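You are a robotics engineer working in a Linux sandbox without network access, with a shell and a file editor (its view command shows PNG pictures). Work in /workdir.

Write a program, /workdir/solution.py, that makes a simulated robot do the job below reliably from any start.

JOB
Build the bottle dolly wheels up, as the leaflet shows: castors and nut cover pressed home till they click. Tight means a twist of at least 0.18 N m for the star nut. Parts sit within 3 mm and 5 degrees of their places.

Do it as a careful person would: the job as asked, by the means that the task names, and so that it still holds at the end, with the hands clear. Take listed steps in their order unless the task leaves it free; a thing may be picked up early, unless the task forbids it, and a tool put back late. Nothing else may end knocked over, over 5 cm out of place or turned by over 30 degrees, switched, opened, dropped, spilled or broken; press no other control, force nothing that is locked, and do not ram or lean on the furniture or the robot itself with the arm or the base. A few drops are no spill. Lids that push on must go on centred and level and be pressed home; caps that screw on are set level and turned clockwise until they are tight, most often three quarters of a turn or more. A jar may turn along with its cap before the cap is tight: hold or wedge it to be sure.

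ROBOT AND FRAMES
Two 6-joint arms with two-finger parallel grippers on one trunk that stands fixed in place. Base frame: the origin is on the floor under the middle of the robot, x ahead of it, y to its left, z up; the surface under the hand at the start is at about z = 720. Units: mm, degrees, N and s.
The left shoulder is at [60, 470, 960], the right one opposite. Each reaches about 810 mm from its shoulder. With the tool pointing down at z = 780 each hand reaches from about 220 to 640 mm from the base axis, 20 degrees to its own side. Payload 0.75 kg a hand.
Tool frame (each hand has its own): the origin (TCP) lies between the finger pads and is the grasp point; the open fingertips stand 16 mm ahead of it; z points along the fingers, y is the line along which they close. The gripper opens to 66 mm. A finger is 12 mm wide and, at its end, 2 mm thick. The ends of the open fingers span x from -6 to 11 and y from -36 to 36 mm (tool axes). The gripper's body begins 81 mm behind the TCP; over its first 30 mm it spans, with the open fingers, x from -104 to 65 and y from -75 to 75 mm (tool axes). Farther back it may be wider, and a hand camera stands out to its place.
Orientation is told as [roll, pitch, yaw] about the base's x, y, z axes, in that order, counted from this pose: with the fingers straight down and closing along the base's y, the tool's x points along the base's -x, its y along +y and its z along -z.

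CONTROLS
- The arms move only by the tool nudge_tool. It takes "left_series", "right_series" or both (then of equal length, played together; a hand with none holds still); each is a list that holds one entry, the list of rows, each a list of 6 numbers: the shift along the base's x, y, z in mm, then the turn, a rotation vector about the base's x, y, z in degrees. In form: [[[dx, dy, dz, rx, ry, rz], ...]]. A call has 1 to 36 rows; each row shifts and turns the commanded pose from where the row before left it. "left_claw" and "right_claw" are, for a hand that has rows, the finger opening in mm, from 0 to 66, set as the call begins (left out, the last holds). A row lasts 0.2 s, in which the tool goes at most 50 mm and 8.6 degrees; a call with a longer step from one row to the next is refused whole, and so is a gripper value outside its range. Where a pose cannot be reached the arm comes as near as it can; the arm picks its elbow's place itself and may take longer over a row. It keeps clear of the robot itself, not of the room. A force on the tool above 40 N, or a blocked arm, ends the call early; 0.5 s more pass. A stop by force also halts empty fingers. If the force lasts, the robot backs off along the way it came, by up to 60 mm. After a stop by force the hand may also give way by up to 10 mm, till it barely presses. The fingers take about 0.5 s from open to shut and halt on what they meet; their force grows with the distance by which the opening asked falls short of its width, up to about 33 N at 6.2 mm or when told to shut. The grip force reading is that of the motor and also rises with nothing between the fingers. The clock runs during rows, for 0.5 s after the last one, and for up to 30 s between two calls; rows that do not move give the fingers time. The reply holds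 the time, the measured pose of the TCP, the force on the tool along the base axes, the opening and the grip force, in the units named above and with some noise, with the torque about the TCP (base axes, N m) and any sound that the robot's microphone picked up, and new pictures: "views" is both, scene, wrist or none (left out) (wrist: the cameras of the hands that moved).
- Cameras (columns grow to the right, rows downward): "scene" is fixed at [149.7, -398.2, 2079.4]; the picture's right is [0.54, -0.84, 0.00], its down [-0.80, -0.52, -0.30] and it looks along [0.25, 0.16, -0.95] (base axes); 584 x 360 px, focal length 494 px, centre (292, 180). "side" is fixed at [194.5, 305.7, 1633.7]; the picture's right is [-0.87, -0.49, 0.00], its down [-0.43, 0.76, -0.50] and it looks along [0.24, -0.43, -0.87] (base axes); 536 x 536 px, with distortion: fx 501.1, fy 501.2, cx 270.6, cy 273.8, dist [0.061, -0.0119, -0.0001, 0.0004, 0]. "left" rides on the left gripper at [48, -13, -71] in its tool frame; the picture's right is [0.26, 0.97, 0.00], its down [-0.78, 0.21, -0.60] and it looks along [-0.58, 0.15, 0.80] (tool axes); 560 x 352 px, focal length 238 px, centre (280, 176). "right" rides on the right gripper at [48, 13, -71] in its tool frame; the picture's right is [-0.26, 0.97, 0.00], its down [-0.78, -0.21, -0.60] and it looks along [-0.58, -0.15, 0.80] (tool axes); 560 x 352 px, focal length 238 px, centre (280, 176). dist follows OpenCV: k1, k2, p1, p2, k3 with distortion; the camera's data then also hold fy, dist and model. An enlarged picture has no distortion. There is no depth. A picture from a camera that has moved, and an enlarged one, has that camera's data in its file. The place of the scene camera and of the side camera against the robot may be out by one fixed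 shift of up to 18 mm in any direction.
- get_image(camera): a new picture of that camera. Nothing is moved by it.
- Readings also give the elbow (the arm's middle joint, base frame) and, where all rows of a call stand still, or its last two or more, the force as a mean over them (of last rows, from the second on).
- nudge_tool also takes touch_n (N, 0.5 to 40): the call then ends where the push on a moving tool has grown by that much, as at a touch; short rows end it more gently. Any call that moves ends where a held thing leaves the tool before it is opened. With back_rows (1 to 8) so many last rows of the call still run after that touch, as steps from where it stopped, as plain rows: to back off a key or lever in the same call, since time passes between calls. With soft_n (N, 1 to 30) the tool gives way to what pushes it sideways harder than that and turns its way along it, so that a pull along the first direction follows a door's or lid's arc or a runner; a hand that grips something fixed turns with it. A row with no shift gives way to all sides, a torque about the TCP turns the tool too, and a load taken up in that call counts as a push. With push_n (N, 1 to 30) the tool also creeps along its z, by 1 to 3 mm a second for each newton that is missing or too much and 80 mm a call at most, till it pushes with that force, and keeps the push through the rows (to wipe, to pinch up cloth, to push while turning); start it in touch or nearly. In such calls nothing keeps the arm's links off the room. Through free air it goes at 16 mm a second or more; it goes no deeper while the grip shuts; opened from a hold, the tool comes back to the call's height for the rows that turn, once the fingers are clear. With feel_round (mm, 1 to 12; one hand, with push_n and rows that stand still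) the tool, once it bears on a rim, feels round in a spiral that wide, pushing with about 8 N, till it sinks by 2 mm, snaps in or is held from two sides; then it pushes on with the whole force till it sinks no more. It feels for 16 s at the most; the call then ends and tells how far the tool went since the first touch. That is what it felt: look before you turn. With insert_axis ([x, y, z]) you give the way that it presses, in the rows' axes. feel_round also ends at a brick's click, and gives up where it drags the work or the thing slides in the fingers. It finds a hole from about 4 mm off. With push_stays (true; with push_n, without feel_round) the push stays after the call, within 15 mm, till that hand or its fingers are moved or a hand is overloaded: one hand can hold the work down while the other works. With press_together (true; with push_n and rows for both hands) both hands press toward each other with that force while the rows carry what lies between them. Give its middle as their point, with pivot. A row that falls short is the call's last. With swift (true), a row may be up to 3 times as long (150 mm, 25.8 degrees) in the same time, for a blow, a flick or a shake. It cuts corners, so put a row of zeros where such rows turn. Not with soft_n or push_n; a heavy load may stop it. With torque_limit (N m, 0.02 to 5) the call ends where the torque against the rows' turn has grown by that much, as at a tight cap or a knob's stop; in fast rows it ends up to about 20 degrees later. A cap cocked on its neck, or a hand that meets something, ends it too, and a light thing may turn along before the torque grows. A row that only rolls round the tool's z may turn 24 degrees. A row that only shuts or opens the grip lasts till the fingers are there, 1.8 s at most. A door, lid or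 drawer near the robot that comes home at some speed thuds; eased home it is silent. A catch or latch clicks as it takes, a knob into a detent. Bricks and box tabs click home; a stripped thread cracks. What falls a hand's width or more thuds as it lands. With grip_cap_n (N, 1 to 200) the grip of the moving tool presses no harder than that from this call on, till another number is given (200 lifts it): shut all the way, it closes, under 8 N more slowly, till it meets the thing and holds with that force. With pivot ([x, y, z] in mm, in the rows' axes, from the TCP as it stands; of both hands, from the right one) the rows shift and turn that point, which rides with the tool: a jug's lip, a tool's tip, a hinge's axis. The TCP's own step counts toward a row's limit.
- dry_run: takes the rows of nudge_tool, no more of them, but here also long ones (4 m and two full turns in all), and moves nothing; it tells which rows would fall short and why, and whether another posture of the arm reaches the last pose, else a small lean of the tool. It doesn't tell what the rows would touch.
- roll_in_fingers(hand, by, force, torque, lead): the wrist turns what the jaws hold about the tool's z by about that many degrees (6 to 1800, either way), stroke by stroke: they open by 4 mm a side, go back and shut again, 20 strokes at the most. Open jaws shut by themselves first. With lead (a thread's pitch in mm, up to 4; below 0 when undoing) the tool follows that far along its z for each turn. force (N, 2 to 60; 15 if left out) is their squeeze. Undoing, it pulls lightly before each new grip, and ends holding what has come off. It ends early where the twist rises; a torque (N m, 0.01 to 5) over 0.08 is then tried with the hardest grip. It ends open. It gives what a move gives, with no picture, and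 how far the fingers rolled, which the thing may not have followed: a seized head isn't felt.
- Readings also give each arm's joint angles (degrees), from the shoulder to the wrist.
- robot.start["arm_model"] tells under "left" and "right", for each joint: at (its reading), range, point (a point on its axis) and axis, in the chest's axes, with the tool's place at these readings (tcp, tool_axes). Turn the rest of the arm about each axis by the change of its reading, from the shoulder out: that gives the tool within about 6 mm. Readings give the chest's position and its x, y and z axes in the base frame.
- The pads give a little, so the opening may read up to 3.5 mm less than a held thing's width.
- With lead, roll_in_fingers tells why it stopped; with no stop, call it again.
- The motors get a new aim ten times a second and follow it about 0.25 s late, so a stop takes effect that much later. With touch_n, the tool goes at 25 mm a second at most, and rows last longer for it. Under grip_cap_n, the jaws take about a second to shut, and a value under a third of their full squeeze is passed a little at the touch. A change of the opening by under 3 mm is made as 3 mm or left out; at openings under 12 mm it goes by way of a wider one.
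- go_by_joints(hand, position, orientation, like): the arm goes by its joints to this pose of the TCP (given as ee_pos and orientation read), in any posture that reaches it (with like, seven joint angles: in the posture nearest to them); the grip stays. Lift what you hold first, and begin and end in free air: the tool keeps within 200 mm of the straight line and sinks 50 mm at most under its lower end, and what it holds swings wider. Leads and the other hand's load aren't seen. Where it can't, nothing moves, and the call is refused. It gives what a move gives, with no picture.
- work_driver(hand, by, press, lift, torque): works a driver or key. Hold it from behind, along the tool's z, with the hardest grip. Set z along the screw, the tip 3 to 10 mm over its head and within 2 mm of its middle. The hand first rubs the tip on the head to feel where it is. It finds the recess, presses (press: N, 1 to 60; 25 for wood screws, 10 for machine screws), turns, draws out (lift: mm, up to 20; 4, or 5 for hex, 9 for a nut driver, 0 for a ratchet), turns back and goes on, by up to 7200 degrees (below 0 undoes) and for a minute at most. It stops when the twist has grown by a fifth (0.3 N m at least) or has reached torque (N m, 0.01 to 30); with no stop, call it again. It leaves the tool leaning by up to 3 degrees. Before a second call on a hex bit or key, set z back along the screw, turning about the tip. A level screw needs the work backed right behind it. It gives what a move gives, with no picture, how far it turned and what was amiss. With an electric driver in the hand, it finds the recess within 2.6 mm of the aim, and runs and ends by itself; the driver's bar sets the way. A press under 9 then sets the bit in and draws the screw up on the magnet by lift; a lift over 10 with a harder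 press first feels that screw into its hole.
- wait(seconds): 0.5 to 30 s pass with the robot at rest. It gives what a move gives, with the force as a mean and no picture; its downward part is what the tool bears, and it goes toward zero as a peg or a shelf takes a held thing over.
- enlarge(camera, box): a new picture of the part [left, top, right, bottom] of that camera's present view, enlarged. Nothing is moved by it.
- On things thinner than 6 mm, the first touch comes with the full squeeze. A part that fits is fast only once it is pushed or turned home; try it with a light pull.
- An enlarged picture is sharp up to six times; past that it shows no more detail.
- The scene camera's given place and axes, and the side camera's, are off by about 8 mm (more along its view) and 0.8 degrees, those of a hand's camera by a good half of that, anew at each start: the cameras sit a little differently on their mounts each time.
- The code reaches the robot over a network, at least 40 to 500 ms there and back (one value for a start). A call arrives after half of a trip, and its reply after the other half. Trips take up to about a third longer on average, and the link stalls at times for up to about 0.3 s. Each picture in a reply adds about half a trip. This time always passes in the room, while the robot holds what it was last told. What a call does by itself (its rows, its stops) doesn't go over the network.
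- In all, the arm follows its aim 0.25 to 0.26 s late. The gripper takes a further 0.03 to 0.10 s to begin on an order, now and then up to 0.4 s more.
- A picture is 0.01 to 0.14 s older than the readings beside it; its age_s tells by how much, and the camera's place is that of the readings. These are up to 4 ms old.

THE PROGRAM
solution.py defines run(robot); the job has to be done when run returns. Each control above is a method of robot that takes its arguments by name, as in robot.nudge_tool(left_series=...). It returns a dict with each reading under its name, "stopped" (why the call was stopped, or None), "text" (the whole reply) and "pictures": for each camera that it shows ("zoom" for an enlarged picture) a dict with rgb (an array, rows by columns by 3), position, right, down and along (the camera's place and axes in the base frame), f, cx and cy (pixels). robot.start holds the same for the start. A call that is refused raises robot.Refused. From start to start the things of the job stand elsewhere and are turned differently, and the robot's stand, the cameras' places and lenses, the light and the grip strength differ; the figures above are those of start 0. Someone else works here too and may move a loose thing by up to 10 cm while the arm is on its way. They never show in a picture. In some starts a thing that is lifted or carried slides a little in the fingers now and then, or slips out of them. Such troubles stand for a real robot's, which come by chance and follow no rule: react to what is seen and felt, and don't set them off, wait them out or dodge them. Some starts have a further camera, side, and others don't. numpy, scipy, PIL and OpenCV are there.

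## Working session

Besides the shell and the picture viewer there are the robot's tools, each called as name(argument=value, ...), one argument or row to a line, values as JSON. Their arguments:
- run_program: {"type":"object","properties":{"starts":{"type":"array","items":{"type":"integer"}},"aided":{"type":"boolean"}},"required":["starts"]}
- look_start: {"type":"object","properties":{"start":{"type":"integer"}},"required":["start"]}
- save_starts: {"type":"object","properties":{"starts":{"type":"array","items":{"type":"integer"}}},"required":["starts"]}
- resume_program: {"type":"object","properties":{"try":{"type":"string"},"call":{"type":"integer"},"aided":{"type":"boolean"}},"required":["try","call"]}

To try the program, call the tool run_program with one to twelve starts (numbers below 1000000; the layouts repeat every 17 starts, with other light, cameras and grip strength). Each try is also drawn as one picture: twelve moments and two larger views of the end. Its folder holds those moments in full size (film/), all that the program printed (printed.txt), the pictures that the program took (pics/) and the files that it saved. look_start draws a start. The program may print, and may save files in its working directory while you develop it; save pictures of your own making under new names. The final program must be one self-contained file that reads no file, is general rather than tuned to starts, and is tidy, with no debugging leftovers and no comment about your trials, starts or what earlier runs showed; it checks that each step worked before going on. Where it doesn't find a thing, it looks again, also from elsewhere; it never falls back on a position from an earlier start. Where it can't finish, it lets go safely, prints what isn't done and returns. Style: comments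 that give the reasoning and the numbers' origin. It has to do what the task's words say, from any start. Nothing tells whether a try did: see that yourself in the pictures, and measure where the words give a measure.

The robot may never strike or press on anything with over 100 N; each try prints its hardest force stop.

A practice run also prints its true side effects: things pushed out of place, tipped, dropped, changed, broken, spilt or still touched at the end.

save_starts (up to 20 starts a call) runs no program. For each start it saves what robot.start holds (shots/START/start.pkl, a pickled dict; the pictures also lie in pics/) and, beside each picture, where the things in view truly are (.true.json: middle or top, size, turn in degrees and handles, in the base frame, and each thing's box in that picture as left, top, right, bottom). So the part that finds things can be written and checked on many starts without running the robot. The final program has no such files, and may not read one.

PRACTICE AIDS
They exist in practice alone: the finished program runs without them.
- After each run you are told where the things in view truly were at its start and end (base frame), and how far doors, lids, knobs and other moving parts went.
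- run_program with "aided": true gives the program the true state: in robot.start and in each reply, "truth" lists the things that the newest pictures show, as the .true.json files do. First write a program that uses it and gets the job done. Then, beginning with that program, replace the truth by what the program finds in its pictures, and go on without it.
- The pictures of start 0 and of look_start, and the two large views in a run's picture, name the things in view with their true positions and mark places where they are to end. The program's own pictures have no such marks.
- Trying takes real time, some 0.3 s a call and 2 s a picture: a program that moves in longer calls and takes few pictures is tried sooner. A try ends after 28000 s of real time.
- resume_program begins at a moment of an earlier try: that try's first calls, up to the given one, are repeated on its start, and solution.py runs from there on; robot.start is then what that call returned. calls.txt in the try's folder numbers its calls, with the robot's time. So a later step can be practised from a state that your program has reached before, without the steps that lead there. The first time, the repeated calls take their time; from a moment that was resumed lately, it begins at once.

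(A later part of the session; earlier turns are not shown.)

View /workdir/runs/002_start0/pics/001_zoom.png

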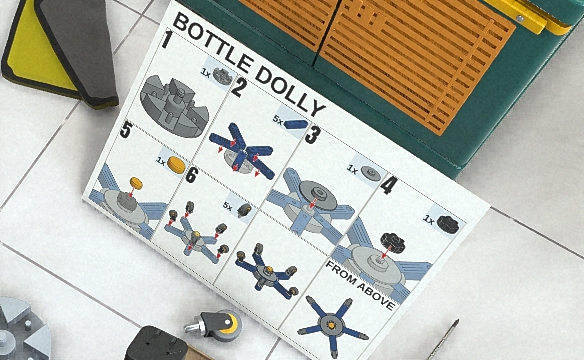

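View /workdir/runs/002_start0/pics/002_zoom.png

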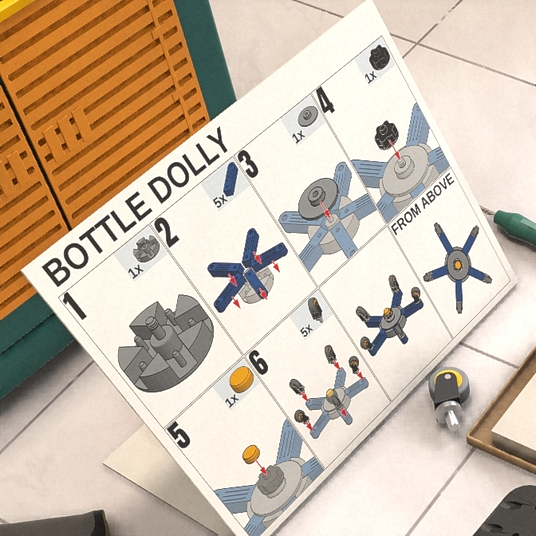

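View /workdir/runs/002_start0/pics/007_zoom.png

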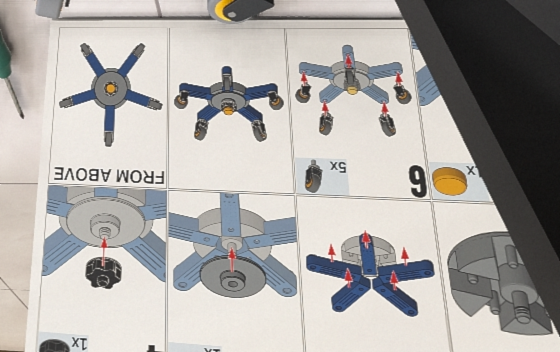

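View /workdir/runs/002_start0/pics/008_zoom.png

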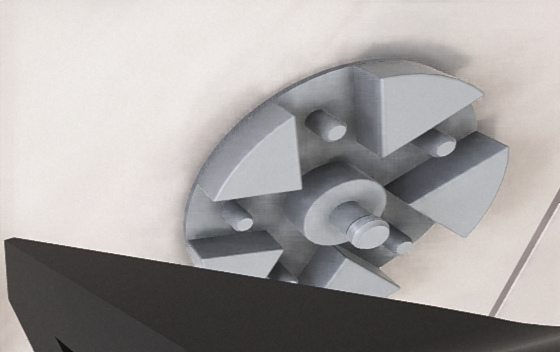

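View /workdir/runs/002_start0/pics/009_zoom.png

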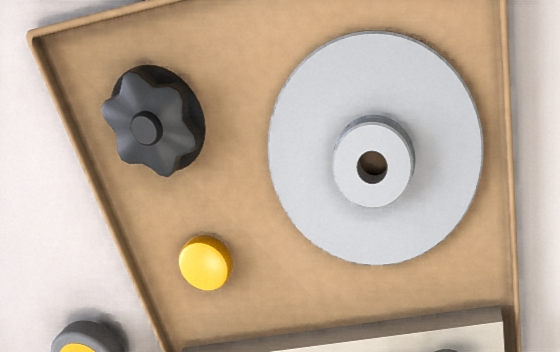

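View /workdir/runs/002_start0/pics/010_zoom.png

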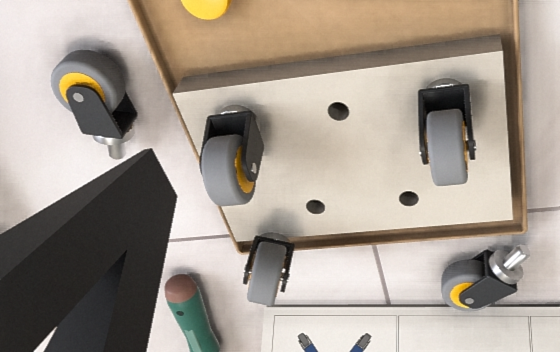

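View /workdir/runs/002_start0/pics/011_zoom.png

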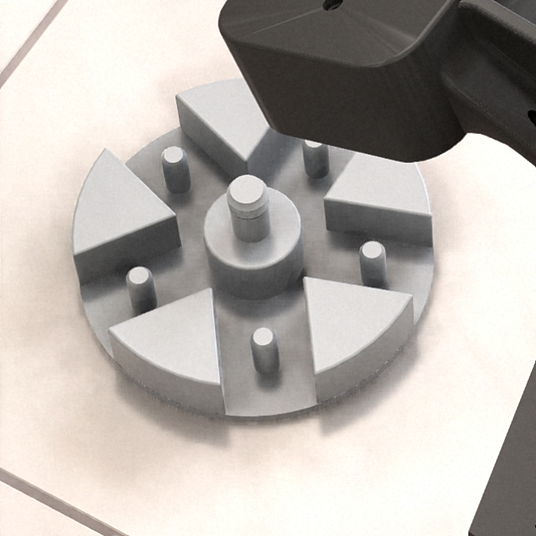

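View /workdir/runs/002_start0/film.png

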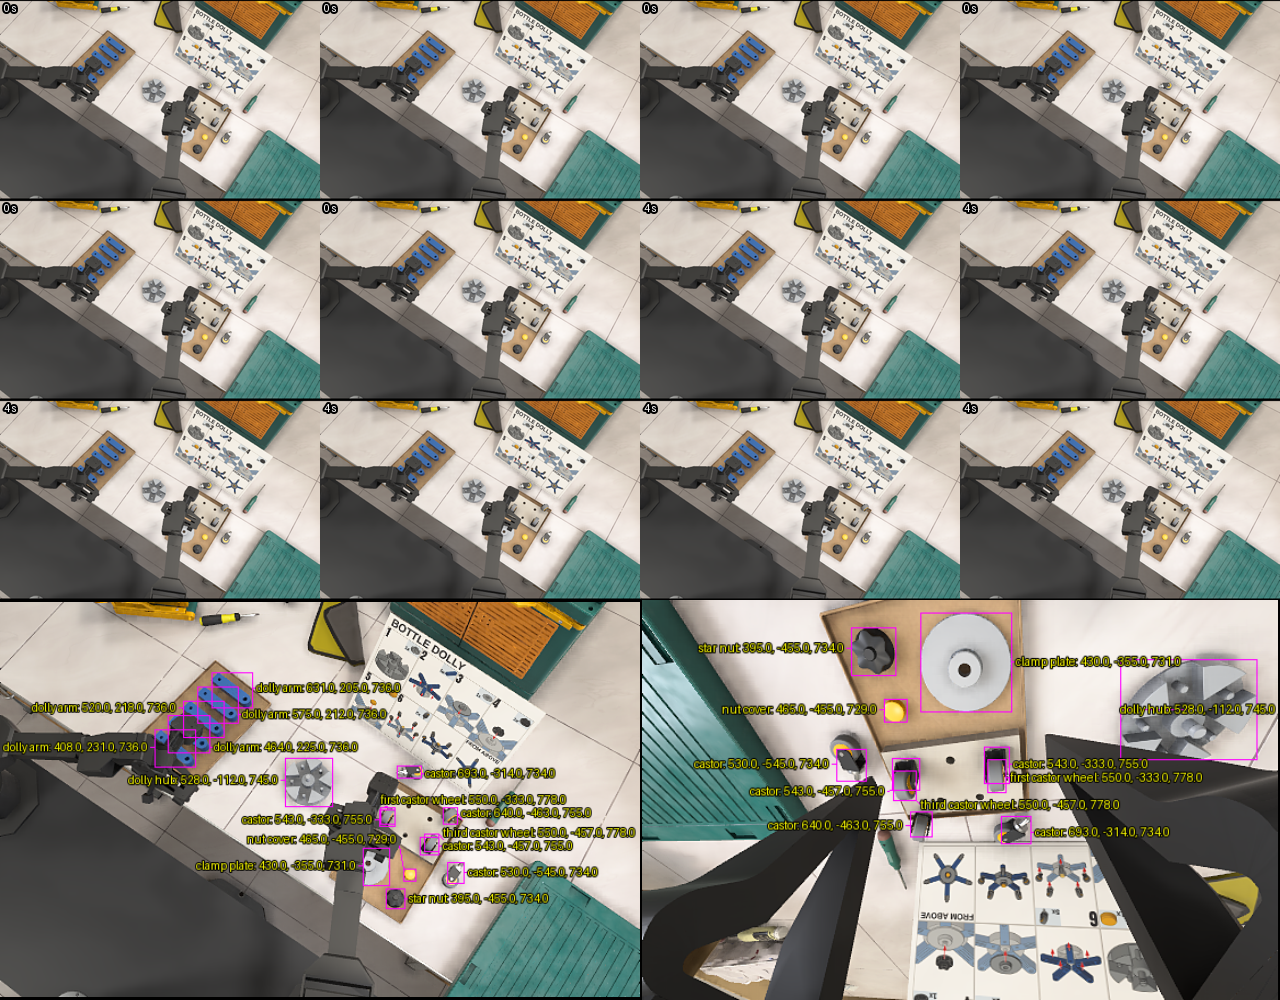

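```bash
cd /workdir; cat > /tmp/l.py <<'EOF'
import pickle, json, glob
for s in range(17):
    st = pickle.load(open(f'shots/{s}/start.pkl','rb'))
    print('START',s, list(st['pictures']), st['left_ee_pos'], st['right_ee_pos'], st['chest position'], st['chest axes'][0], st['left_orientation'], st['right_orientation'])
    for c,p in st['pictures'].items():
        if c in('scene','side'): print('   ',c,p['position'],p['along'],p['f'],p['rgb'].shape,p.get('dist'))
        else: print('   ',c,p['f'],p['rgb'].shape,p.get('dist'))
    seen={}
    for f in glob.glob(f'shots/{s}/pics/*.true.json'):
        for t in json.load(open(f))['things']:
            if 'size' in t: seen[(t['name'],tuple(t['centre']))]=t
    for k in sorted(seen):
        t=seen[k]; print('     ',t['name'],t['centre'],t['size'],t['yaw'],t['tilt'],t['foot_top_z'])
EOF
python3 /tmp/l.py
```

```text
START 0 ['scene', 'right', 'left', 'side'] [285.8, 45.6, 1050.9] [403.8, -330.0, 993.1] [-0.2, 0.0, 960.0] [1.0, -0.0002, 0.0] [1.1, 0.6, -0.2] [-0.3, 1.1, 0.1]
    scene [ 149.7 -398.2 2079.4] [ 0.2528  0.1634 -0.9536] 494.5 (360, 584, 3) None
    right 238.2 (352, 560, 3) None
    left 238.2 (352, 560, 3) None
    side [ 194.5  305.7 1633.7] [ 0.2436 -0.4321 -0.8683] 501.1 (536, 536, 3) [ 0.061  -0.0119 -0.0001  0.0004  0.    ]
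      castor [530.0, -545.0, 734.0] [31.0, 28.0, 59.0] -107.0 90 [720.0, 748.0]
      castor [543.0, -457.0, 755.0] [31.0, 28.0, 59.0] 0.0 0 [726.0, 785.0]
      castor [543.0, -333.0, 755.0] [31.0, 28.0, 59.0] 0.0 0 [726.0, 785.0]
      castor [640.0, -463.0, 755.0] [31.0, 28.0, 59.0] 155.0 4 [725.0, 786.0]
      castor [693.0, -314.0, 734.0] [31.0, 28.0, 59.0] -131.0 90 [720.0, 748.0]
      clamp plate [430.0, -355.0, 731.0] [104.0, 104.0, 15.0] -90.0 0 [724.0, 739.0]
      dolly arm [408.0, 231.0, 736.0] [128.0, 30.0, 27.0] -97.0 3 [719.0, 752.0]
      dolly arm [464.0, 225.0, 736.0] [128.0, 30.0, 27.0] -97.0 3 [719.0, 752.0]
      dolly arm [520.0, 218.0, 736.0] [128.0, 30.0, 27.0] -97.0 3 [719.0, 752.0]
      dolly arm [575.0, 212.0, 736.0] [128.0, 30.0, 27.0] -97.0 3 [719.0, 752.0]
      dolly arm [631.0, 205.0, 736.0] [128.0, 30.0, 27.0] -97.0 3 [719.0, 752.0]
      dolly hub [528.0, -112.0, 745.0] [124.0, 124.0, 51.0] -108.0 0 [720.0, 771.0]
      nut cover [465.0, -455.0, 729.0] [28.0, 28.0, 11.0] -90.0 0 [724.0, 735.0]
      star nut [395.0, -455.0, 734.0] [46.0, 46.0, 21.0] -90.0 0 [724.0, 745.0]
START 1 ['scene', 'right', 'left', 'side'] [349.2, 47.1, 969.3] [465.5, -373.5, 985.5] [0.0, 0.1, 959.8] [1.0, 0.0, 0.0] [1.2, 0.8, -0.2] [-0.4, 1.2, 0.2]
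    scene [ 364.3   97.4 1778.8] [-0.0417 -0.1849 -0.9819] 350.6 (360, 584, 3) None
    right 238.2 (352, 560, 3) None
    left 238.2 (352, 560, 3) None
    side [-255.4  461.9 1385.7] [ 0.5637 -0.5814 -0.5867] 477.2 (536, 536, 3) [ 0.061  -0.0119 -0.0001  0.0004  0.    ]
      castor [343.0, -324.0, 738.0] [31.0, 28.0, 59.0] -170.0 90 [724.0, 752.0]
      castor [392.0, -369.0, 755.0] [31.0, 28.0, 59.0] 4.0 0 [726.0, 785.0]
      castor [396.0, -431.0, 755.0] [31.0, 28.0, 59.0] 4.0 0 [726.0, 785.0]
      castor [464.0, -395.0, 755.0] [31.0, 28.0, 59.0] 4.0 0 [726.0, 785.0]
      castor [524.0, -253.0, 736.0] [31.0, 28.0, 59.0] 48.0 100 [714.0, 758.0]
      clamp plate [254.0, -341.0, 731.0] [104.0, 104.0, 15.0] -93.0 0 [724.0, 739.0]
      dolly arm [264.0, 284.0, 736.0] [128.0, 30.0, 27.0] -105.0 3 [719.0, 752.0]
      dolly arm [318.0, 270.0, 736.0] [128.0, 30.0, 27.0] -105.0 3 [719.0, 752.0]
      dolly arm [372.0, 255.0, 736.0] [128.0, 30.0, 27.0] -105.0 3 [719.0, 752.0]
      dolly arm [426.0, 240.0, 736.0] [128.0, 30.0, 27.0] -105.0 3 [719.0, 752.0]
      dolly arm [480.0, 226.0, 736.0] [128.0, 30.0, 27.0] -105.0 3 [719.0, 752.0]
      dolly hub [400.0, -39.0, 745.0] [124.0, 124.0, 51.0] 170.0 0 [720.0, 771.0]
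      nut cover [318.0, -434.0, 729.0] [28.0, 28.0, 11.0] -86.0 0 [724.0, 735.0]
      star nut [248.0, -438.0, 734.0] [46.0, 46.0, 21.0] -86.0 0 [724.0, 745.0]
START 2 ['scene', 'right', 'left', 'side'] [345.0, 74.2, 1017.1] [431.8, -309.0, 968.7] [-0.3, -0.1, 959.8] [1.0, -0.0002, 0.0] [1.1, 0.8, -0.3] [-0.5, 1.0, 0.1]
    scene [ 456.   108.  1743.5] [-0.0995 -0.1708 -0.9803] 344.6 (360, 584, 3) None
    right 238.2 (352, 560, 3) None
    left 238.2 (352, 560, 3) None
    side [-231.7 -439.9 1425.1] [ 0.6096  0.4629 -0.6435] 474.8 (536, 536, 3) [ 0.061  -0.0119 -0.0001  0.0004  0.    ]
      castor [388.0, -214.0, 734.0] [31.0, 28.0, 59.0] -117.0 90 [720.0, 748.0]
      castor [393.0, -345.0, 755.0] [31.0, 28.0, 59.0] 0.0 0 [726.0, 785.0]
      castor [463.0, -376.0, 755.0] [31.0, 28.0, 59.0] 0.0 0 [726.0, 785.0]
      castor [463.0, -314.0, 755.0] [31.0, 28.0, 59.0] 0.0 0 [726.0, 785.0]
      castor [495.0, -225.0, 737.0] [31.0, 28.0, 59.0] -102.0 93 [718.0, 756.0]
      clamp plate [280.0, -305.0, 731.0] [104.0, 104.0, 15.0] -90.0 0 [724.0, 739.0]
      dolly arm [266.0, 270.0, 736.0] [128.0, 30.0, 27.0] -89.0 3 [719.0, 752.0]
      dolly arm [322.0, 271.0, 736.0] [128.0, 30.0, 27.0] -89.0 3 [719.0, 752.0]
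      dolly arm [378.0, 272.0, 736.0] [128.0, 30.0, 27.0] -89.0 3 [719.0, 752.0]
      dolly arm [434.0, 273.0, 736.0] [128.0, 30.0, 27.0] -89.0 3 [719.0, 752.0]
      dolly arm [490.0, 275.0, 736.0] [128.0, 30.0, 27.0] -89.0 3 [719.0, 752.0]
      dolly hub [412.0, -33.0, 745.0] [124.0, 124.0, 51.0] 179.0 0 [720.0, 771.0]
      nut cover [315.0, -405.0, 729.0] [28.0, 28.0, 11.0] -90.0 0 [724.0, 735.0]
      star nut [227.0, -404.0, 734.0] [46.0, 46.0, 21.0] 84.0 0 [724.0, 745.0]
START 3 ['scene', 'right', 'left', 'side'] [287.2, 35.9, 1062.6] [354.2, -280.5, 1060.1] [0.1, 0.0, 960.0] [1.0, 0.0, 0.0] [1.2, 0.6, -0.2] [-0.6, 0.9, 0.2]
    scene [ 233.5  125.4 2120.5] [ 0.0489 -0.1736 -0.9836] 466.3 (360, 584, 3) None
    right 238.2 (352, 560, 3) None
    left 238.2 (352, 560, 3) None
    side [ 161.7 -822.1 1402.3] [ 0.2386  0.66   -0.7124] 498.1 (536, 536, 3) [ 0.061  -0.0119 -0.0001  0.0004  0.    ]
      castor [328.0, -495.0, 734.0] [31.0, 28.0, 59.0] 141.0 90 [720.0, 748.0]
      castor [394.0, -324.0, 738.0] [31.0, 28.0, 59.0] -34.0 90 [724.0, 752.0]
      castor [541.0, -418.0, 755.0] [31.0, 28.0, 59.0] 154.0 7 [723.0, 786.0]
      castor [563.0, -226.0, 736.0] [31.0, 28.0, 59.0] 137.0 94 [720.0, 752.0]
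      castor [593.0, -304.0, 735.0] [31.0, 28.0, 59.0] 114.0 95 [716.0, 753.0]
      castor tray [405.0, -345.0, 732.0] [210.0, 310.0, 24.0] -90.0 0 [720.0, 744.0]
      clamp plate [309.0, -308.0, 731.0] [104.0, 104.0, 15.0] -8.0 0 [724.0, 739.0]
      dolly arm [285.0, 234.0, 736.0] [128.0, 30.0, 27.0] -86.0 3 [719.0, 752.0]
      dolly arm [341.0, 238.0, 736.0] [128.0, 30.0, 27.0] -86.0 3 [719.0, 752.0]
      dolly arm [397.0, 242.0, 736.0] [128.0, 30.0, 27.0] -86.0 3 [719.0, 752.0]
      dolly arm [452.0, 247.0, 736.0] [128.0, 30.0, 27.0] -86.0 3 [719.0, 752.0]
      dolly arm [508.0, 251.0, 736.0] [128.0, 30.0, 27.0] -86.0 3 [719.0, 752.0]
      dolly hub [405.0, -58.0, 745.0] [124.0, 124.0, 51.0] 77.0 0 [720.0, 771.0]
      nut cover [365.0, -405.0, 729.0] [28.0, 28.0, 11.0] -90.0 0 [724.0, 735.0]
      star nut [295.0, -405.0, 734.0] [46.0, 46.0, 21.0] -90.0 0 [724.0, 745.0]
START 4 ['scene', 'right', 'left', 'side'] [351.1, 34.0, 1020.3] [384.3, -300.3, 1065.6] [0.2, -0.1, 960.0] [1.0, -0.0002, 0.0] [1.1, 0.7, -0.4] [-0.5, 1.0, 0.2]
    scene [ 640.7   -7.2 1793.8] [-0.323  -0.1065 -0.9404] 427.6 (360, 584, 3) None
    right 238.2 (352, 560, 3) None
    left 238.2 (352, 560, 3) None
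    side [ 110.9 -865.3 1395.2] [ 0.34    0.7216 -0.603 ] 632.7 (536, 536, 3) [ 0.061  -0.0119 -0.0001  0.0004  0.    ]
      castor [426.0, -347.0, 755.0] [31.0, 28.0, 59.0] 1.0 0 [726.0, 785.0]
      castor [525.0, -315.0, 753.0] [31.0, 28.0, 59.0] -180.0 13 [720.0, 786.0]
      castor [528.0, -513.0, 735.0] [31.0, 28.0, 59.0] -163.0 95 [716.0, 753.0]
      castor [538.0, -228.0, 742.0] [31.0, 28.0, 59.0] 120.0 96 [719.0, 764.0]
      castor [563.0, -360.0, 736.0] [31.0, 28.0, 59.0] -52.0 94 [720.0, 752.0]
      clamp plate [306.0, -299.0, 731.0] [104.0, 104.0, 15.0] -126.0 0 [724.0, 739.0]
      dolly arm [308.0, 286.0, 736.0] [128.0, 30.0, 27.0] -94.0 3 [719.0, 752.0]
      dolly arm [364.0, 282.0, 736.0] [128.0, 30.0, 27.0] -94.0 3 [719.0, 752.0]
      dolly arm [420.0, 278.0, 736.0] [128.0, 30.0, 27.0] -94.0 3 [719.0, 752.0]
      dolly arm [476.0, 275.0, 736.0] [128.0, 30.0, 27.0] -94.0 3 [719.0, 752.0]
      dolly arm [532.0, 271.0, 736.0] [128.0, 30.0, 27.0] -94.0 3 [719.0, 752.0]
      dolly hub [422.0, -16.0, 745.0] [124.0, 124.0, 51.0] -73.0 0 [720.0, 771.0]
      nut cover [349.0, -409.0, 729.0] [28.0, 28.0, 11.0] -89.0 0 [724.0, 735.0]
      star nut [293.0, -427.0, 734.0] [46.0, 46.0, 21.0] -177.0 0 [724.0, 745.0]
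START 5 ['scene', 'right', 'left', 'side'] [345.9, 69.2, 1011.3] [331.1, -255.3, 1052.4] [0.1, -0.0, 960.0] [1.0, -0.0002, 0.0] [1.2, 0.7, -0.2] [-0.6, 0.8, 0.0]
    scene [ 393.6   60.4 1797.8] [ 0.0399 -0.1165 -0.9924] 326.9 (360, 584, 3) None
    right 238.2 (352, 560, 3) None
    left 238.2 (352, 560, 3) None
    side [ 191.5 -785.9 1397.7] [ 0.2453  0.7148 -0.6549] 473.0 (536, 536, 3) [ 0.061  -0.0119 -0.0001  0.0004  0.    ]
      castor [421.0, -369.0, 755.0] [31.0, 28.0, 59.0] -8.0 0 [726.0, 785.0]
      castor [439.0, -246.0, 755.0] [31.0, 28.0, 59.0] -8.0 0 [726.0, 785.0]
      castor [504.0, -286.0, 755.0] [31.0, 28.0, 59.0] -8.0 0 [726.0, 785.0]
      castor [523.0, -351.0, 755.0] [31.0, 28.0, 59.0] 144.0 6 [723.0, 786.0]
      castor [584.0, -280.0, 734.0] [31.0, 28.0, 59.0] -85.0 90 [720.0, 748.0]
      clamp plate [324.0, -252.0, 731.0] [104.0, 104.0, 15.0] -98.0 0 [724.0, 739.0]
      dolly arm [341.0, 169.0, 736.0] [128.0, 30.0, 27.0] -73.0 3 [719.0, 752.0]
      dolly arm [394.0, 185.0, 736.0] [128.0, 30.0, 27.0] -73.0 3 [719.0, 752.0]
      dolly arm [448.0, 201.0, 736.0] [128.0, 30.0, 27.0] -73.0 3 [719.0, 752.0]
      dolly arm [502.0, 217.0, 736.0] [128.0, 30.0, 27.0] -73.0 3 [719.0, 752.0]
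      dolly arm [555.0, 233.0, 736.0] [128.0, 30.0, 27.0] -73.0 3 [719.0, 752.0]
      dolly hub [462.0, -37.0, 745.0] [124.0, 124.0, 51.0] 20.0 0 [720.0, 771.0]
      nut cover [345.0, -356.0, 729.0] [28.0, 28.0, 11.0] -98.0 0 [724.0, 735.0]
      star nut [258.0, -338.0, 734.0] [46.0, 46.0, 21.0] 78.0 0 [724.0, 745.0]
START 6 ['scene', 'right', 'left', 'side'] [288.8, -3.3, 1052.5] [331.8, -396.9, 1034.8] [0.0, -0.1, 959.9] [1.0, 0.0, 0.0] [1.1, 0.6, -0.4] [-0.3, 1.0, 0.1]
    scene [ 503.1 -128.6 1763.2] [-0.1396  0.0398 -0.9894] 423.1 (360, 584, 3) None
    right 238.2 (352, 560, 3) None
    left 238.2 (352, 560, 3) None
    side [ -28.3 -761.6 1333.3] [ 0.4924  0.651  -0.5777] 594.0 (536, 536, 3) [ 0.061  -0.0119 -0.0001  0.0004  0.    ]
      castor [385.0, -352.0, 755.0] [31.0, 28.0, 59.0] 0.0 0 [726.0, 785.0]
      castor [385.0, -290.0, 755.0] [31.0, 28.0, 59.0] 0.0 0 [726.0, 785.0]
      castor [455.0, -383.0, 755.0] [31.0, 28.0, 59.0] 0.0 0 [726.0, 785.0]
      castor [519.0, -270.0, 741.0] [31.0, 28.0, 59.0] 50.0 75 [717.0, 764.0]
      castor [521.0, -376.0, 738.0] [31.0, 28.0, 59.0] -36.0 86 [716.0, 760.0]
      clamp plate [277.0, -301.0, 731.0] [104.0, 104.0, 15.0] -48.0 0 [724.0, 739.0]
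      dolly arm [250.0, 179.0, 736.0] [128.0, 30.0, 27.0] -76.0 3 [719.0, 752.0]
      dolly arm [304.0, 193.0, 736.0] [128.0, 30.0, 27.0] -76.0 3 [719.0, 752.0]
      dolly arm [359.0, 207.0, 736.0] [128.0, 30.0, 27.0] -76.0 3 [719.0, 752.0]
      dolly arm [413.0, 220.0, 736.0] [128.0, 30.0, 27.0] -76.0 3 [719.0, 752.0]
      dolly arm [467.0, 234.0, 736.0] [128.0, 30.0, 27.0] -76.0 3 [719.0, 752.0]
      dolly hub [393.0, -65.0, 745.0] [124.0, 124.0, 51.0] 80.0 0 [720.0, 771.0]
      nut cover [308.0, -412.0, 729.0] [28.0, 28.0, 11.0] -90.0 0 [724.0, 735.0]
      star nut [238.0, -412.0, 734.0] [46.0, 46.0, 21.0] -90.0 0 [724.0, 745.0]
START 7 ['scene', 'right', 'left', 'side'] [349.8, 49.4, 1008.4] [349.9, -291.9, 1031.1] [-0.1, -0.0, 960.0] [1.0, 0.0, 0.0] [1.1, 0.8, -0.2] [-0.7, 1.0, 0.1]
    scene [ 562.5  -61.6 1785.3] [-0.1995 -0.0822 -0.9764] 405.5 (360, 584, 3) None
    right 238.2 (352, 560, 3) None
    left 238.2 (352, 560, 3) None
    side [ 100.7 -795.2 1419.5] [ 0.3617  0.6253 -0.6915] 588.8 (536, 536, 3) [ 0.061  -0.0119 -0.0001  0.0004  0.    ]
      castor [478.0, -263.0, 755.0] [31.0, 28.0, 59.0] 3.0 0 [726.0, 785.0]
      castor [481.0, -325.0, 755.0] [31.0, 28.0, 59.0] 3.0 0 [726.0, 785.0]
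      castor [491.0, -511.0, 734.0] [31.0, 28.0, 59.0] 79.0 90 [720.0, 748.0]
      castor [550.0, -291.0, 755.0] [31.0, 28.0, 59.0] 3.0 0 [726.0, 785.0]
      castor [553.0, -353.0, 755.0] [31.0, 28.0, 59.0] 3.0 0 [726.0, 785.0]
      clamp plate [367.0, -290.0, 731.0] [104.0, 104.0, 15.0] -87.0 0 [724.0, 739.0]
      dolly arm [368.0, 194.0, 736.0] [128.0, 30.0, 27.0] -80.0 3 [719.0, 752.0]
      dolly arm [423.0, 204.0, 736.0] [128.0, 30.0, 27.0] -80.0 3 [719.0, 752.0]
      dolly arm [479.0, 213.0, 736.0] [128.0, 30.0, 27.0] -80.0 3 [719.0, 752.0]
      dolly arm [534.0, 222.0, 736.0] [128.0, 30.0, 27.0] -80.0 3 [719.0, 752.0]
      dolly arm [589.0, 232.0, 736.0] [128.0, 30.0, 27.0] -80.0 3 [719.0, 752.0]
      dolly hub [511.0, -76.0, 745.0] [124.0, 124.0, 51.0] -126.0 0 [720.0, 771.0]
      nut cover [406.0, -388.0, 729.0] [28.0, 28.0, 11.0] -87.0 0 [724.0, 735.0]
      star nut [336.0, -392.0, 734.0] [46.0, 46.0, 21.0] -87.0 0 [724.0, 745.0]
START 8 ['scene', 'right', 'left', 'side'] [353.1, 8.3, 1009.1] [403.6, -367.4, 976.2] [0.2, 0.1, 959.9] [1.0, -0.0002, 0.0] [0.8, 0.7, -0.3] [-0.4, 1.1, 0.1]
    scene [ 123.8  151.1 1763.1] [ 0.2555 -0.265  -0.9298] 376.8 (360, 584, 3) None
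    right 238.2 (352, 560, 3) None
    left 238.2 (352, 560, 3) None
    side [ -198.1 -1183.6  1952.3] [ 0.3621  0.6242 -0.6922] 716.1 (536, 536, 3) [ 0.061  -0.0119 -0.0001  0.0004  0.    ]
      castor [444.0, -414.0, 755.0] [31.0, 28.0, 59.0] -1.0 0 [726.0, 785.0]
      castor [445.0, -352.0, 755.0] [31.0, 28.0, 59.0] -1.0 0 [726.0, 785.0]
      castor [445.0, -290.0, 755.0] [31.0, 28.0, 59.0] -1.0 0 [726.0, 785.0]
      castor [514.0, -384.0, 755.0] [31.0, 28.0, 59.0] -1.0 0 [726.0, 785.0]
      castor [544.0, -273.0, 755.0] [31.0, 28.0, 59.0] -176.0 6 [724.0, 786.0]
      clamp plate [332.0, -311.0, 731.0] [104.0, 104.0, 15.0] -91.0 0 [724.0, 739.0]
      dolly arm [333.0, 319.0, 736.0] [128.0, 30.0, 27.0] -108.0 3 [719.0, 752.0]
      dolly arm [386.0, 302.0, 736.0] [128.0, 30.0, 27.0] -108.0 3 [719.0, 752.0]
      dolly arm [439.0, 285.0, 736.0] [128.0, 30.0, 27.0] -108.0 3 [719.0, 752.0]
      dolly arm [493.0, 268.0, 736.0] [128.0, 30.0, 27.0] -108.0 3 [719.0, 752.0]
      dolly arm [546.0, 250.0, 736.0] [128.0, 30.0, 27.0] -108.0 3 [719.0, 752.0]
      dolly hub [383.0, -90.0, 745.0] [124.0, 124.0, 51.0] 98.0 0 [720.0, 771.0]
      nut cover [394.0, -424.0, 729.0] [28.0, 28.0, 11.0] 103.0 0 [724.0, 735.0]
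      star nut [296.0, -411.0, 734.0] [46.0, 46.0, 21.0] -91.0 0 [724.0, 745.0]
START 9 ['scene', 'right', 'left', 'side'] [347.5, 58.8, 964.9] [428.8, -358.9, 961.0] [-0.2, 0.1, 959.9] [1.0, -0.0002, 0.0] [1.1, 0.6, -0.3] [-0.3, 1.1, 0.1]
    scene [ 276.2  -99.3 1765.3] [ 0.143  -0.0196 -0.9895] 358.4 (360, 584, 3) None
    right 238.2 (352, 560, 3) None
    left 238.2 (352, 560, 3) None
    side [ 685.9  431.9 1587.8] [-0.2138 -0.4971 -0.8409] 482.9 (536, 536, 3) [ 0.061  -0.0119 -0.0001  0.0004  0.    ]
      castor [534.0, -430.0, 755.0] [31.0, 28.0, 59.0] -5.0 0 [726.0, 785.0]
      castor [539.0, -369.0, 755.0] [31.0, 28.0, 59.0] -5.0 0 [726.0, 785.0]
      castor [544.0, -307.0, 755.0] [31.0, 28.0, 59.0] -5.0 0 [726.0, 785.0]
      castor [606.0, -406.0, 755.0] [31.0, 28.0, 59.0] -5.0 0 [726.0, 785.0]
      castor [660.0, -312.0, 747.0] [31.0, 28.0, 59.0] 178.0 91 [729.0, 765.0]
      clamp plate [430.0, -319.0, 731.0] [104.0, 104.0, 15.0] -95.0 0 [724.0, 739.0]
      dolly arm [428.0, 228.0, 736.0] [128.0, 30.0, 27.0] -84.0 3 [719.0, 752.0]
      dolly arm [484.0, 234.0, 736.0] [128.0, 30.0, 27.0] -84.0 3 [719.0, 752.0]
      dolly arm [540.0, 239.0, 736.0] [128.0, 30.0, 27.0] -84.0 3 [719.0, 752.0]
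      dolly arm [595.0, 245.0, 736.0] [128.0, 30.0, 27.0] -84.0 3 [719.0, 752.0]
      dolly arm [651.0, 250.0, 736.0] [128.0, 30.0, 27.0] -84.0 3 [719.0, 752.0]
      dolly hub [562.0, -89.0, 745.0] [124.0, 124.0, 51.0] -49.0 0 [720.0, 771.0]
      nut cover [457.0, -437.0, 729.0] [28.0, 28.0, 11.0] 34.0 0 [724.0, 735.0]
      star nut [383.0, -429.0, 734.0] [46.0, 46.0, 21.0] -16.0 0 [724.0, 745.0]
START 10 ['scene', 'right', 'left', 'side'] [398.4, 592.3, 924.6] [300.5, -337.5, 1004.0] [-0.1, -0.1, 960.1] [1.0, 0.0, 0.0] [-0.5, 1.5, 0.1] [-0.5, 0.9, 0.1]
    scene [ 567.6  245.1 1919.7] [-0.0992 -0.3282 -0.9394] 411.8 (360, 584, 3) None
    right 238.2 (352, 560, 3) None
    left 238.2 (352, 560, 3) None
    side [-144.1  559.7 1603.7] [ 0.5375 -0.4857 -0.6894] 408.0 (536, 536, 3) [ 0.061  -0.0119 -0.0001  0.0004  0.    ]
      castor [424.0, -309.0, 734.0] [31.0, 28.0, 59.0] -113.0 90 [720.0, 748.0]
      castor [489.0, -586.0, 734.0] [31.0, 28.0, 59.0] 52.0 90 [720.0, 748.0]
      castor [493.0, -383.0, 755.0] [31.0, 28.0, 59.0] 0.0 0 [726.0, 785.0]
      castor [563.0, -476.0, 755.0] [31.0, 28.0, 59.0] 0.0 0 [726.0, 785.0]
      castor [654.0, -367.0, 734.0] [31.0, 28.0, 59.0] 13.0 90 [720.0, 748.0]
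      clamp plate [380.0, -405.0, 731.0] [104.0, 104.0, 15.0] -90.0 0 [724.0, 739.0]
      dolly arm [381.0, 135.0, 736.0] [128.0, 30.0, 27.0] -81.0 3 [719.0, 752.0]
      dolly arm [436.0, 143.0, 736.0] [128.0, 30.0, 27.0] -81.0 3 [719.0, 752.0]
      dolly arm [492.0, 152.0, 736.0] [128.0, 30.0, 27.0] -81.0 3 [719.0, 752.0]
      dolly arm [547.0, 160.0, 736.0] [128.0, 30.0, 27.0] -81.0 3 [719.0, 752.0]
      dolly arm [602.0, 169.0, 736.0] [128.0, 30.0, 27.0] -81.0 3 [719.0, 752.0]
      dolly hub [444.0, -104.0, 745.0] [124.0, 124.0, 51.0] 32.0 0 [720.0, 771.0]
      nut cover [413.0, -492.0, 729.0] [28.0, 28.0, 11.0] 71.0 0 [724.0, 735.0]
      star nut [345.0, -505.0, 734.0] [46.0, 46.0, 21.0] -90.0 0 [724.0, 745.0]
START 11 ['scene', 'right', 'left', 'side'] [341.7, 88.6, 1004.8] [449.3, -367.8, 1017.4] [0.0, 0.0, 960.0] [1.0, 0.0, 0.0] [1.1, 0.8, -0.3] [-0.3, 1.2, 0.1]
    scene [ 261.  -192.8 1779.2] [ 0.1655  0.0053 -0.9862] 366.7 (360, 584, 3) None
    right 238.2 (352, 560, 3) None
    left 238.2 (352, 560, 3) None
    side [   78.4 -1438.1  1736.7] [ 0.2782  0.7909 -0.5451] 716.1 (536, 536, 3) [ 0.061  -0.0119 -0.0001  0.0004  0.    ]
      castor [509.0, -277.0, 755.0] [31.0, 28.0, 59.0] 0.0 0 [726.0, 785.0]
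      castor [510.0, -401.0, 755.0] [31.0, 28.0, 59.0] 0.0 0 [726.0, 785.0]
      castor [510.0, -339.0, 755.0] [31.0, 28.0, 59.0] 0.0 0 [726.0, 785.0]
      castor [580.0, -308.0, 755.0] [31.0, 28.0, 59.0] 0.0 0 [726.0, 785.0]
      castor [638.0, -365.0, 739.0] [31.0, 28.0, 59.0] 18.0 72 [714.0, 764.0]
      clamp plate [397.0, -300.0, 731.0] [104.0, 104.0, 15.0] -90.0 0 [724.0, 739.0]
      dolly arm [400.0, 242.0, 736.0] [128.0, 30.0, 27.0] -91.0 3 [719.0, 752.0]
      dolly arm [456.0, 241.0, 736.0] [128.0, 30.0, 27.0] -91.0 3 [719.0, 752.0]
      dolly arm [512.0, 240.0, 736.0] [128.0, 30.0, 27.0] -91.0 3 [719.0, 752.0]
      dolly arm [568.0, 239.0, 736.0] [128.0, 30.0, 27.0] -91.0 3 [719.0, 752.0]
      dolly arm [624.0, 239.0, 736.0] [128.0, 30.0, 27.0] -91.0 3 [719.0, 752.0]
      dolly hub [529.0, 5.0, 745.0] [124.0, 124.0, 51.0] -128.0 0 [720.0, 771.0]
      nut cover [433.0, -400.0, 729.0] [28.0, 28.0, 11.0] -90.0 0 [724.0, 735.0]
      star nut [363.0, -401.0, 734.0] [46.0, 46.0, 21.0] -90.0 0 [724.0, 745.0]
START 12 ['scene', 'right', 'left', 'side'] [287.5, -15.0, 933.2] [386.7, -441.6, 1033.1] [0.1, 0.1, 960.1] [1.0, -0.0002, 0.0] [1.3, 0.6, -0.3] [-0.2, 1.0, 0.0]
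    scene [ 536.   -52.3 1770.7] [-0.3047 -0.135  -0.9428] 408.8 (360, 584, 3) None
    right 238.2 (352, 560, 3) None
    left 238.2 (352, 560, 3) None
    side [ 310.5 -837.8 1416.3] [ 0.0387  0.7018 -0.7113] 544.3 (536, 536, 3) [ 0.061  -0.0119 -0.0001  0.0004  0.    ]
      castor [343.0, -457.0, 755.0] [31.0, 28.0, 59.0] 0.0 0 [726.0, 785.0]
      castor [343.0, -333.0, 755.0] [31.0, 28.0, 59.0] 0.0 0 [726.0, 785.0]
      castor [413.0, -426.0, 755.0] [31.0, 28.0, 59.0] 0.0 0 [726.0, 785.0]
      castor [451.0, -307.0, 745.0] [31.0, 28.0, 59.0] -50.0 64 [714.0, 776.0]
      castor [477.0, -456.0, 737.0] [31.0, 28.0, 59.0] 157.0 95 [717.0, 756.0]
      clamp plate [234.0, -345.0, 731.0] [104.0, 104.0, 15.0] -3.0 0 [724.0, 739.0]
      dolly arm [229.0, 232.0, 736.0] [128.0, 30.0, 27.0] -106.0 3 [719.0, 752.0]
      dolly arm [282.0, 217.0, 736.0] [128.0, 30.0, 27.0] -106.0 3 [719.0, 752.0]
      dolly arm [336.0, 201.0, 736.0] [128.0, 30.0, 27.0] -106.0 3 [719.0, 752.0]
      dolly arm [390.0, 185.0, 736.0] [128.0, 30.0, 27.0] -106.0 3 [719.0, 752.0]
      dolly arm [444.0, 170.0, 736.0] [128.0, 30.0, 27.0] -106.0 3 [719.0, 752.0]
      dolly hub [290.0, -71.0, 745.0] [124.0, 124.0, 51.0] -131.0 0 [720.0, 771.0]
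      nut cover [271.0, -430.0, 729.0] [28.0, 28.0, 11.0] -60.0 0 [724.0, 735.0]
      star nut [195.0, -455.0, 734.0] [46.0, 46.0, 21.0] -90.0 0 [724.0, 745.0]
START 13 ['scene', 'right', 'left', 'side'] [351.2, 26.7, 972.2] [368.2, -309.8, 1041.2] [0.0, -0.1, 960.0] [1.0, -0.0002, 0.0] [1.2, 0.8, -0.3] [-0.5, 0.9, 0.1]
    scene [ 475.3  162.5 2147.3] [-0.001  -0.2129 -0.9771] 426.1 (360, 584, 3) None
    right 238.2 (352, 560, 3) None
    left 238.2 (352, 560, 3) None
    side [ 337.9 -607.1 1634.5] [ 0.0711  0.5363 -0.8411] 501.0 (536, 536, 3) [ 0.061  -0.0119 -0.0001  0.0004  0.    ]
      castor [428.0, -409.0, 755.0] [31.0, 28.0, 59.0] -6.0 0 [726.0, 785.0]
      castor [441.0, -286.0, 755.0] [31.0, 28.0, 59.0] -6.0 0 [726.0, 785.0]
      castor [541.0, -206.0, 734.0] [31.0, 28.0, 59.0] -155.0 90 [720.0, 748.0]
      castor [579.0, -327.0, 734.0] [31.0, 28.0, 59.0] 33.0 90 [720.0, 748.0]
      castor [625.0, -407.0, 735.0] [31.0, 28.0, 59.0] 80.0 95 [716.0, 753.0]
      clamp plate [327.0, -296.0, 731.0] [104.0, 104.0, 15.0] -96.0 0 [724.0, 739.0]
      dolly arm [334.0, 228.0, 736.0] [128.0, 30.0, 27.0] -82.0 3 [719.0, 752.0]
      dolly arm [389.0, 236.0, 736.0] [128.0, 30.0, 27.0] -82.0 3 [719.0, 752.0]
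      dolly arm [445.0, 245.0, 736.0] [128.0, 30.0, 27.0] -82.0 3 [719.0, 752.0]
      dolly arm [500.0, 253.0, 736.0] [128.0, 30.0, 27.0] -82.0 3 [719.0, 752.0]
      dolly arm [555.0, 261.0, 736.0] [128.0, 30.0, 27.0] -82.0 3 [719.0, 752.0]
      dolly hub [432.0, -49.0, 745.0] [124.0, 124.0, 51.0] 16.0 0 [720.0, 771.0]
      nut cover [376.0, -421.0, 729.0] [28.0, 28.0, 11.0] -105.0 0 [724.0, 735.0]
      star nut [281.0, -391.0, 734.0] [46.0, 46.0, 21.0] -96.0 0 [724.0, 745.0]
START 14 ['scene', 'right', 'left', 'side'] [331.0, 122.2, 1007.9] [375.3, -182.4, 969.6] [0.1, 0.2, 960.2] [1.0, -0.0002, 0.0] [1.0, 0.9, -0.2] [-0.9, 0.9, 0.1]
    scene [ 622.1 -155.3 1739.3] [-0.1928  0.0813 -0.9779] 367.6 (360, 584, 3) None
    right 238.2 (352, 560, 3) None
    left 238.2 (352, 560, 3) None
    side [ 150.9 -723.6 1325.8] [ 0.3454  0.7147 -0.6081] 523.7 (536, 536, 3) [ 0.061  -0.0119 -0.0001  0.0004  0.    ]
      castor [490.0, -340.0, 755.0] [31.0, 28.0, 59.0] -1.0 0 [726.0, 785.0]
      castor [491.0, -278.0, 755.0] [31.0, 28.0, 59.0] -1.0 0 [726.0, 785.0]
      castor [492.0, -216.0, 755.0] [31.0, 28.0, 59.0] -1.0 0 [726.0, 785.0]
      castor [561.0, -310.0, 755.0] [31.0, 28.0, 59.0] -1.0 0 [726.0, 785.0]
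      castor [562.0, -248.0, 755.0] [31.0, 28.0, 59.0] -1.0 0 [726.0, 785.0]
      clamp plate [379.0, -236.0, 731.0] [104.0, 104.0, 15.0] -91.0 0 [724.0, 739.0]
      dolly arm [340.0, 331.0, 736.0] [128.0, 30.0, 27.0] -95.0 3 [719.0, 752.0]
      dolly arm [395.0, 326.0, 736.0] [128.0, 30.0, 27.0] -95.0 3 [719.0, 752.0]
      dolly arm [451.0, 321.0, 736.0] [128.0, 30.0, 27.0] -95.0 3 [719.0, 752.0]
      dolly arm [507.0, 316.0, 736.0] [128.0, 30.0, 27.0] -95.0 3 [719.0, 752.0]
      dolly arm [563.0, 311.0, 736.0] [128.0, 30.0, 27.0] -95.0 3 [719.0, 752.0]
      dolly hub [434.0, 57.0, 745.0] [124.0, 124.0, 51.0] 112.0 0 [720.0, 771.0]
      nut cover [430.0, -352.0, 729.0] [28.0, 28.0, 11.0] 141.0 0 [724.0, 735.0]
      star nut [343.0, -336.0, 734.0] [46.0, 46.0, 21.0] -91.0 0 [724.0, 745.0]
START 15 ['scene', 'right', 'left', 'side'] [287.8, -2.0, 933.8] [308.4, -347.4, 989.4] [0.0, 0.0, 960.0] [1.0, 0.0, 0.0] [1.2, 0.6, -0.2] [-0.5, 1.0, 0.1]
    scene [ 221.1  124.2 1734.9] [ 0.156  -0.3336 -0.9297] 359.9 (360, 584, 3) None
    right 238.2 (352, 560, 3) None
    left 238.2 (352, 560, 3) None
    side [ -14.7 -771.5 1400. ] [ 0.5588  0.5395 -0.6298] 613.5 (536, 536, 3) [ 0.061  -0.0119 -0.0001  0.0004  0.    ]
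      castor [474.0, -490.0, 755.0] [31.0, 28.0, 59.0] -8.0 0 [726.0, 785.0]
      castor [482.0, -428.0, 755.0] [31.0, 28.0, 59.0] -8.0 0 [726.0, 785.0]
      castor [490.0, -367.0, 755.0] [31.0, 28.0, 59.0] -8.0 0 [726.0, 785.0]
      castor [556.0, -407.0, 755.0] [31.0, 28.0, 59.0] -8.0 0 [726.0, 785.0]
      castor [599.0, -527.0, 742.0] [31.0, 28.0, 59.0] -85.0 106 [720.0, 764.0]
      clamp plate [376.0, -374.0, 731.0] [104.0, 104.0, 15.0] -98.0 0 [724.0, 739.0]
      dolly arm [339.0, 114.0, 736.0] [128.0, 30.0, 27.0] -76.0 3 [719.0, 752.0]
      dolly arm [394.0, 128.0, 736.0] [128.0, 30.0, 27.0] -76.0 3 [719.0, 752.0]
      dolly arm [448.0, 141.0, 736.0] [128.0, 30.0, 27.0] -76.0 3 [719.0, 752.0]
      dolly arm [502.0, 154.0, 736.0] [128.0, 30.0, 27.0] -76.0 3 [719.0, 752.0]
      dolly arm [557.0, 167.0, 736.0] [128.0, 30.0, 27.0] -76.0 3 [719.0, 752.0]
      dolly hub [389.0, -139.0, 745.0] [124.0, 124.0, 51.0] -81.0 0 [720.0, 771.0]
      nut cover [396.0, -491.0, 729.0] [28.0, 28.0, 11.0] -99.0 0 [724.0, 735.0]
      star nut [328.0, -468.0, 734.0] [46.0, 46.0, 21.0] -98.0 0 [724.0, 745.0]
START 16 ['scene', 'right', 'left', 'side'] [350.9, 36.5, 1027.0] [367.4, -257.8, 1040.6] [-0.0, 0.1, 960.1] [1.0, -0.0002, 0.0] [1.2, 0.8, -0.4] [-0.7, 1.0, 0.1]
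    scene [ 356.9  217.7 1701. ] [ 0.046  -0.3057 -0.951 ] 361.7 (360, 584, 3) None
    right 238.2 (352, 560, 3) None
    left 238.2 (352, 560, 3) None
    side [-191.  -950.4 2095.6] [ 0.3839  0.5014 -0.7754] 716.1 (536, 536, 3) [ 0.061  -0.0119 -0.0001  0.0004  0.    ]
      castor [368.0, -361.0, 739.0] [31.0, 28.0, 59.0] -20.0 88 [723.0, 756.0]
      castor [542.0, -424.0, 755.0] [31.0, 28.0, 59.0] 0.0 0 [726.0, 785.0]
      castor [542.0, -362.0, 755.0] [31.0, 28.0, 59.0] 0.0 0 [726.0, 785.0]
      castor [612.0, -393.0, 755.0] [31.0, 28.0, 59.0] 0.0 0 [726.0, 785.0]
      castor [674.0, -306.0, 740.0] [31.0, 28.0, 59.0] -59.0 83 [719.0, 760.0]
      clamp plate [453.0, -313.0, 731.0] [104.0, 104.0, 15.0] 94.0 0 [724.0, 739.0]
      dolly arm [389.0, 227.0, 736.0] [128.0, 30.0, 27.0] -91.0 3 [719.0, 752.0]
      dolly arm [444.0, 226.0, 736.0] [128.0, 30.0, 27.0] -91.0 3 [719.0, 752.0]
      dolly arm [500.0, 224.0, 736.0] [128.0, 30.0, 27.0] -91.0 3 [719.0, 752.0]
      dolly arm [556.0, 223.0, 736.0] [128.0, 30.0, 27.0] -91.0 3 [719.0, 752.0]
      dolly arm [612.0, 222.0, 736.0] [128.0, 30.0, 27.0] -91.0 3 [719.0, 752.0]
      dolly hub [559.0, -48.0, 745.0] [124.0, 124.0, 51.0] 154.0 0 [720.0, 771.0]
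      nut cover [494.0, -416.0, 729.0] [28.0, 28.0, 11.0] 82.0 0 [724.0, 735.0]
      star nut [395.0, -423.0, 734.0] [46.0, 46.0, 21.0] -90.0 0 [724.0, 745.0]
```

```bash
cd /workdir; mkdir -p view; cat > /tmp/m.py <<'EOF'
import pickle, numpy as np, cv2
from PIL import Image
ims=[]
for s in range(17):
    st = pickle.load(open(f'shots/{s}/start.pkl','rb'))
    im=st['pictures']['scene']['rgb'].copy()
    c=np.zeros((400,640,3),np.uint8); h,w=im.shape[:2]; c[:min(h,400),:min(w,640)]=im[:400,:640]
    cv2.putText(c,str(s),(5,25),0,0.9,(255,0,0),2)
    ims.append(c)
ims.append(ims[0]*0)
for k in range(3):
    Image.fromarray(np.vstack([np.hstack(ims[6*k+2*i:6*k+2*i+2]) for i in range(3)])).save(f'view/scenes{k}.png')
EOF
python3 /tmp/m.py
```

```text
(no output)
```

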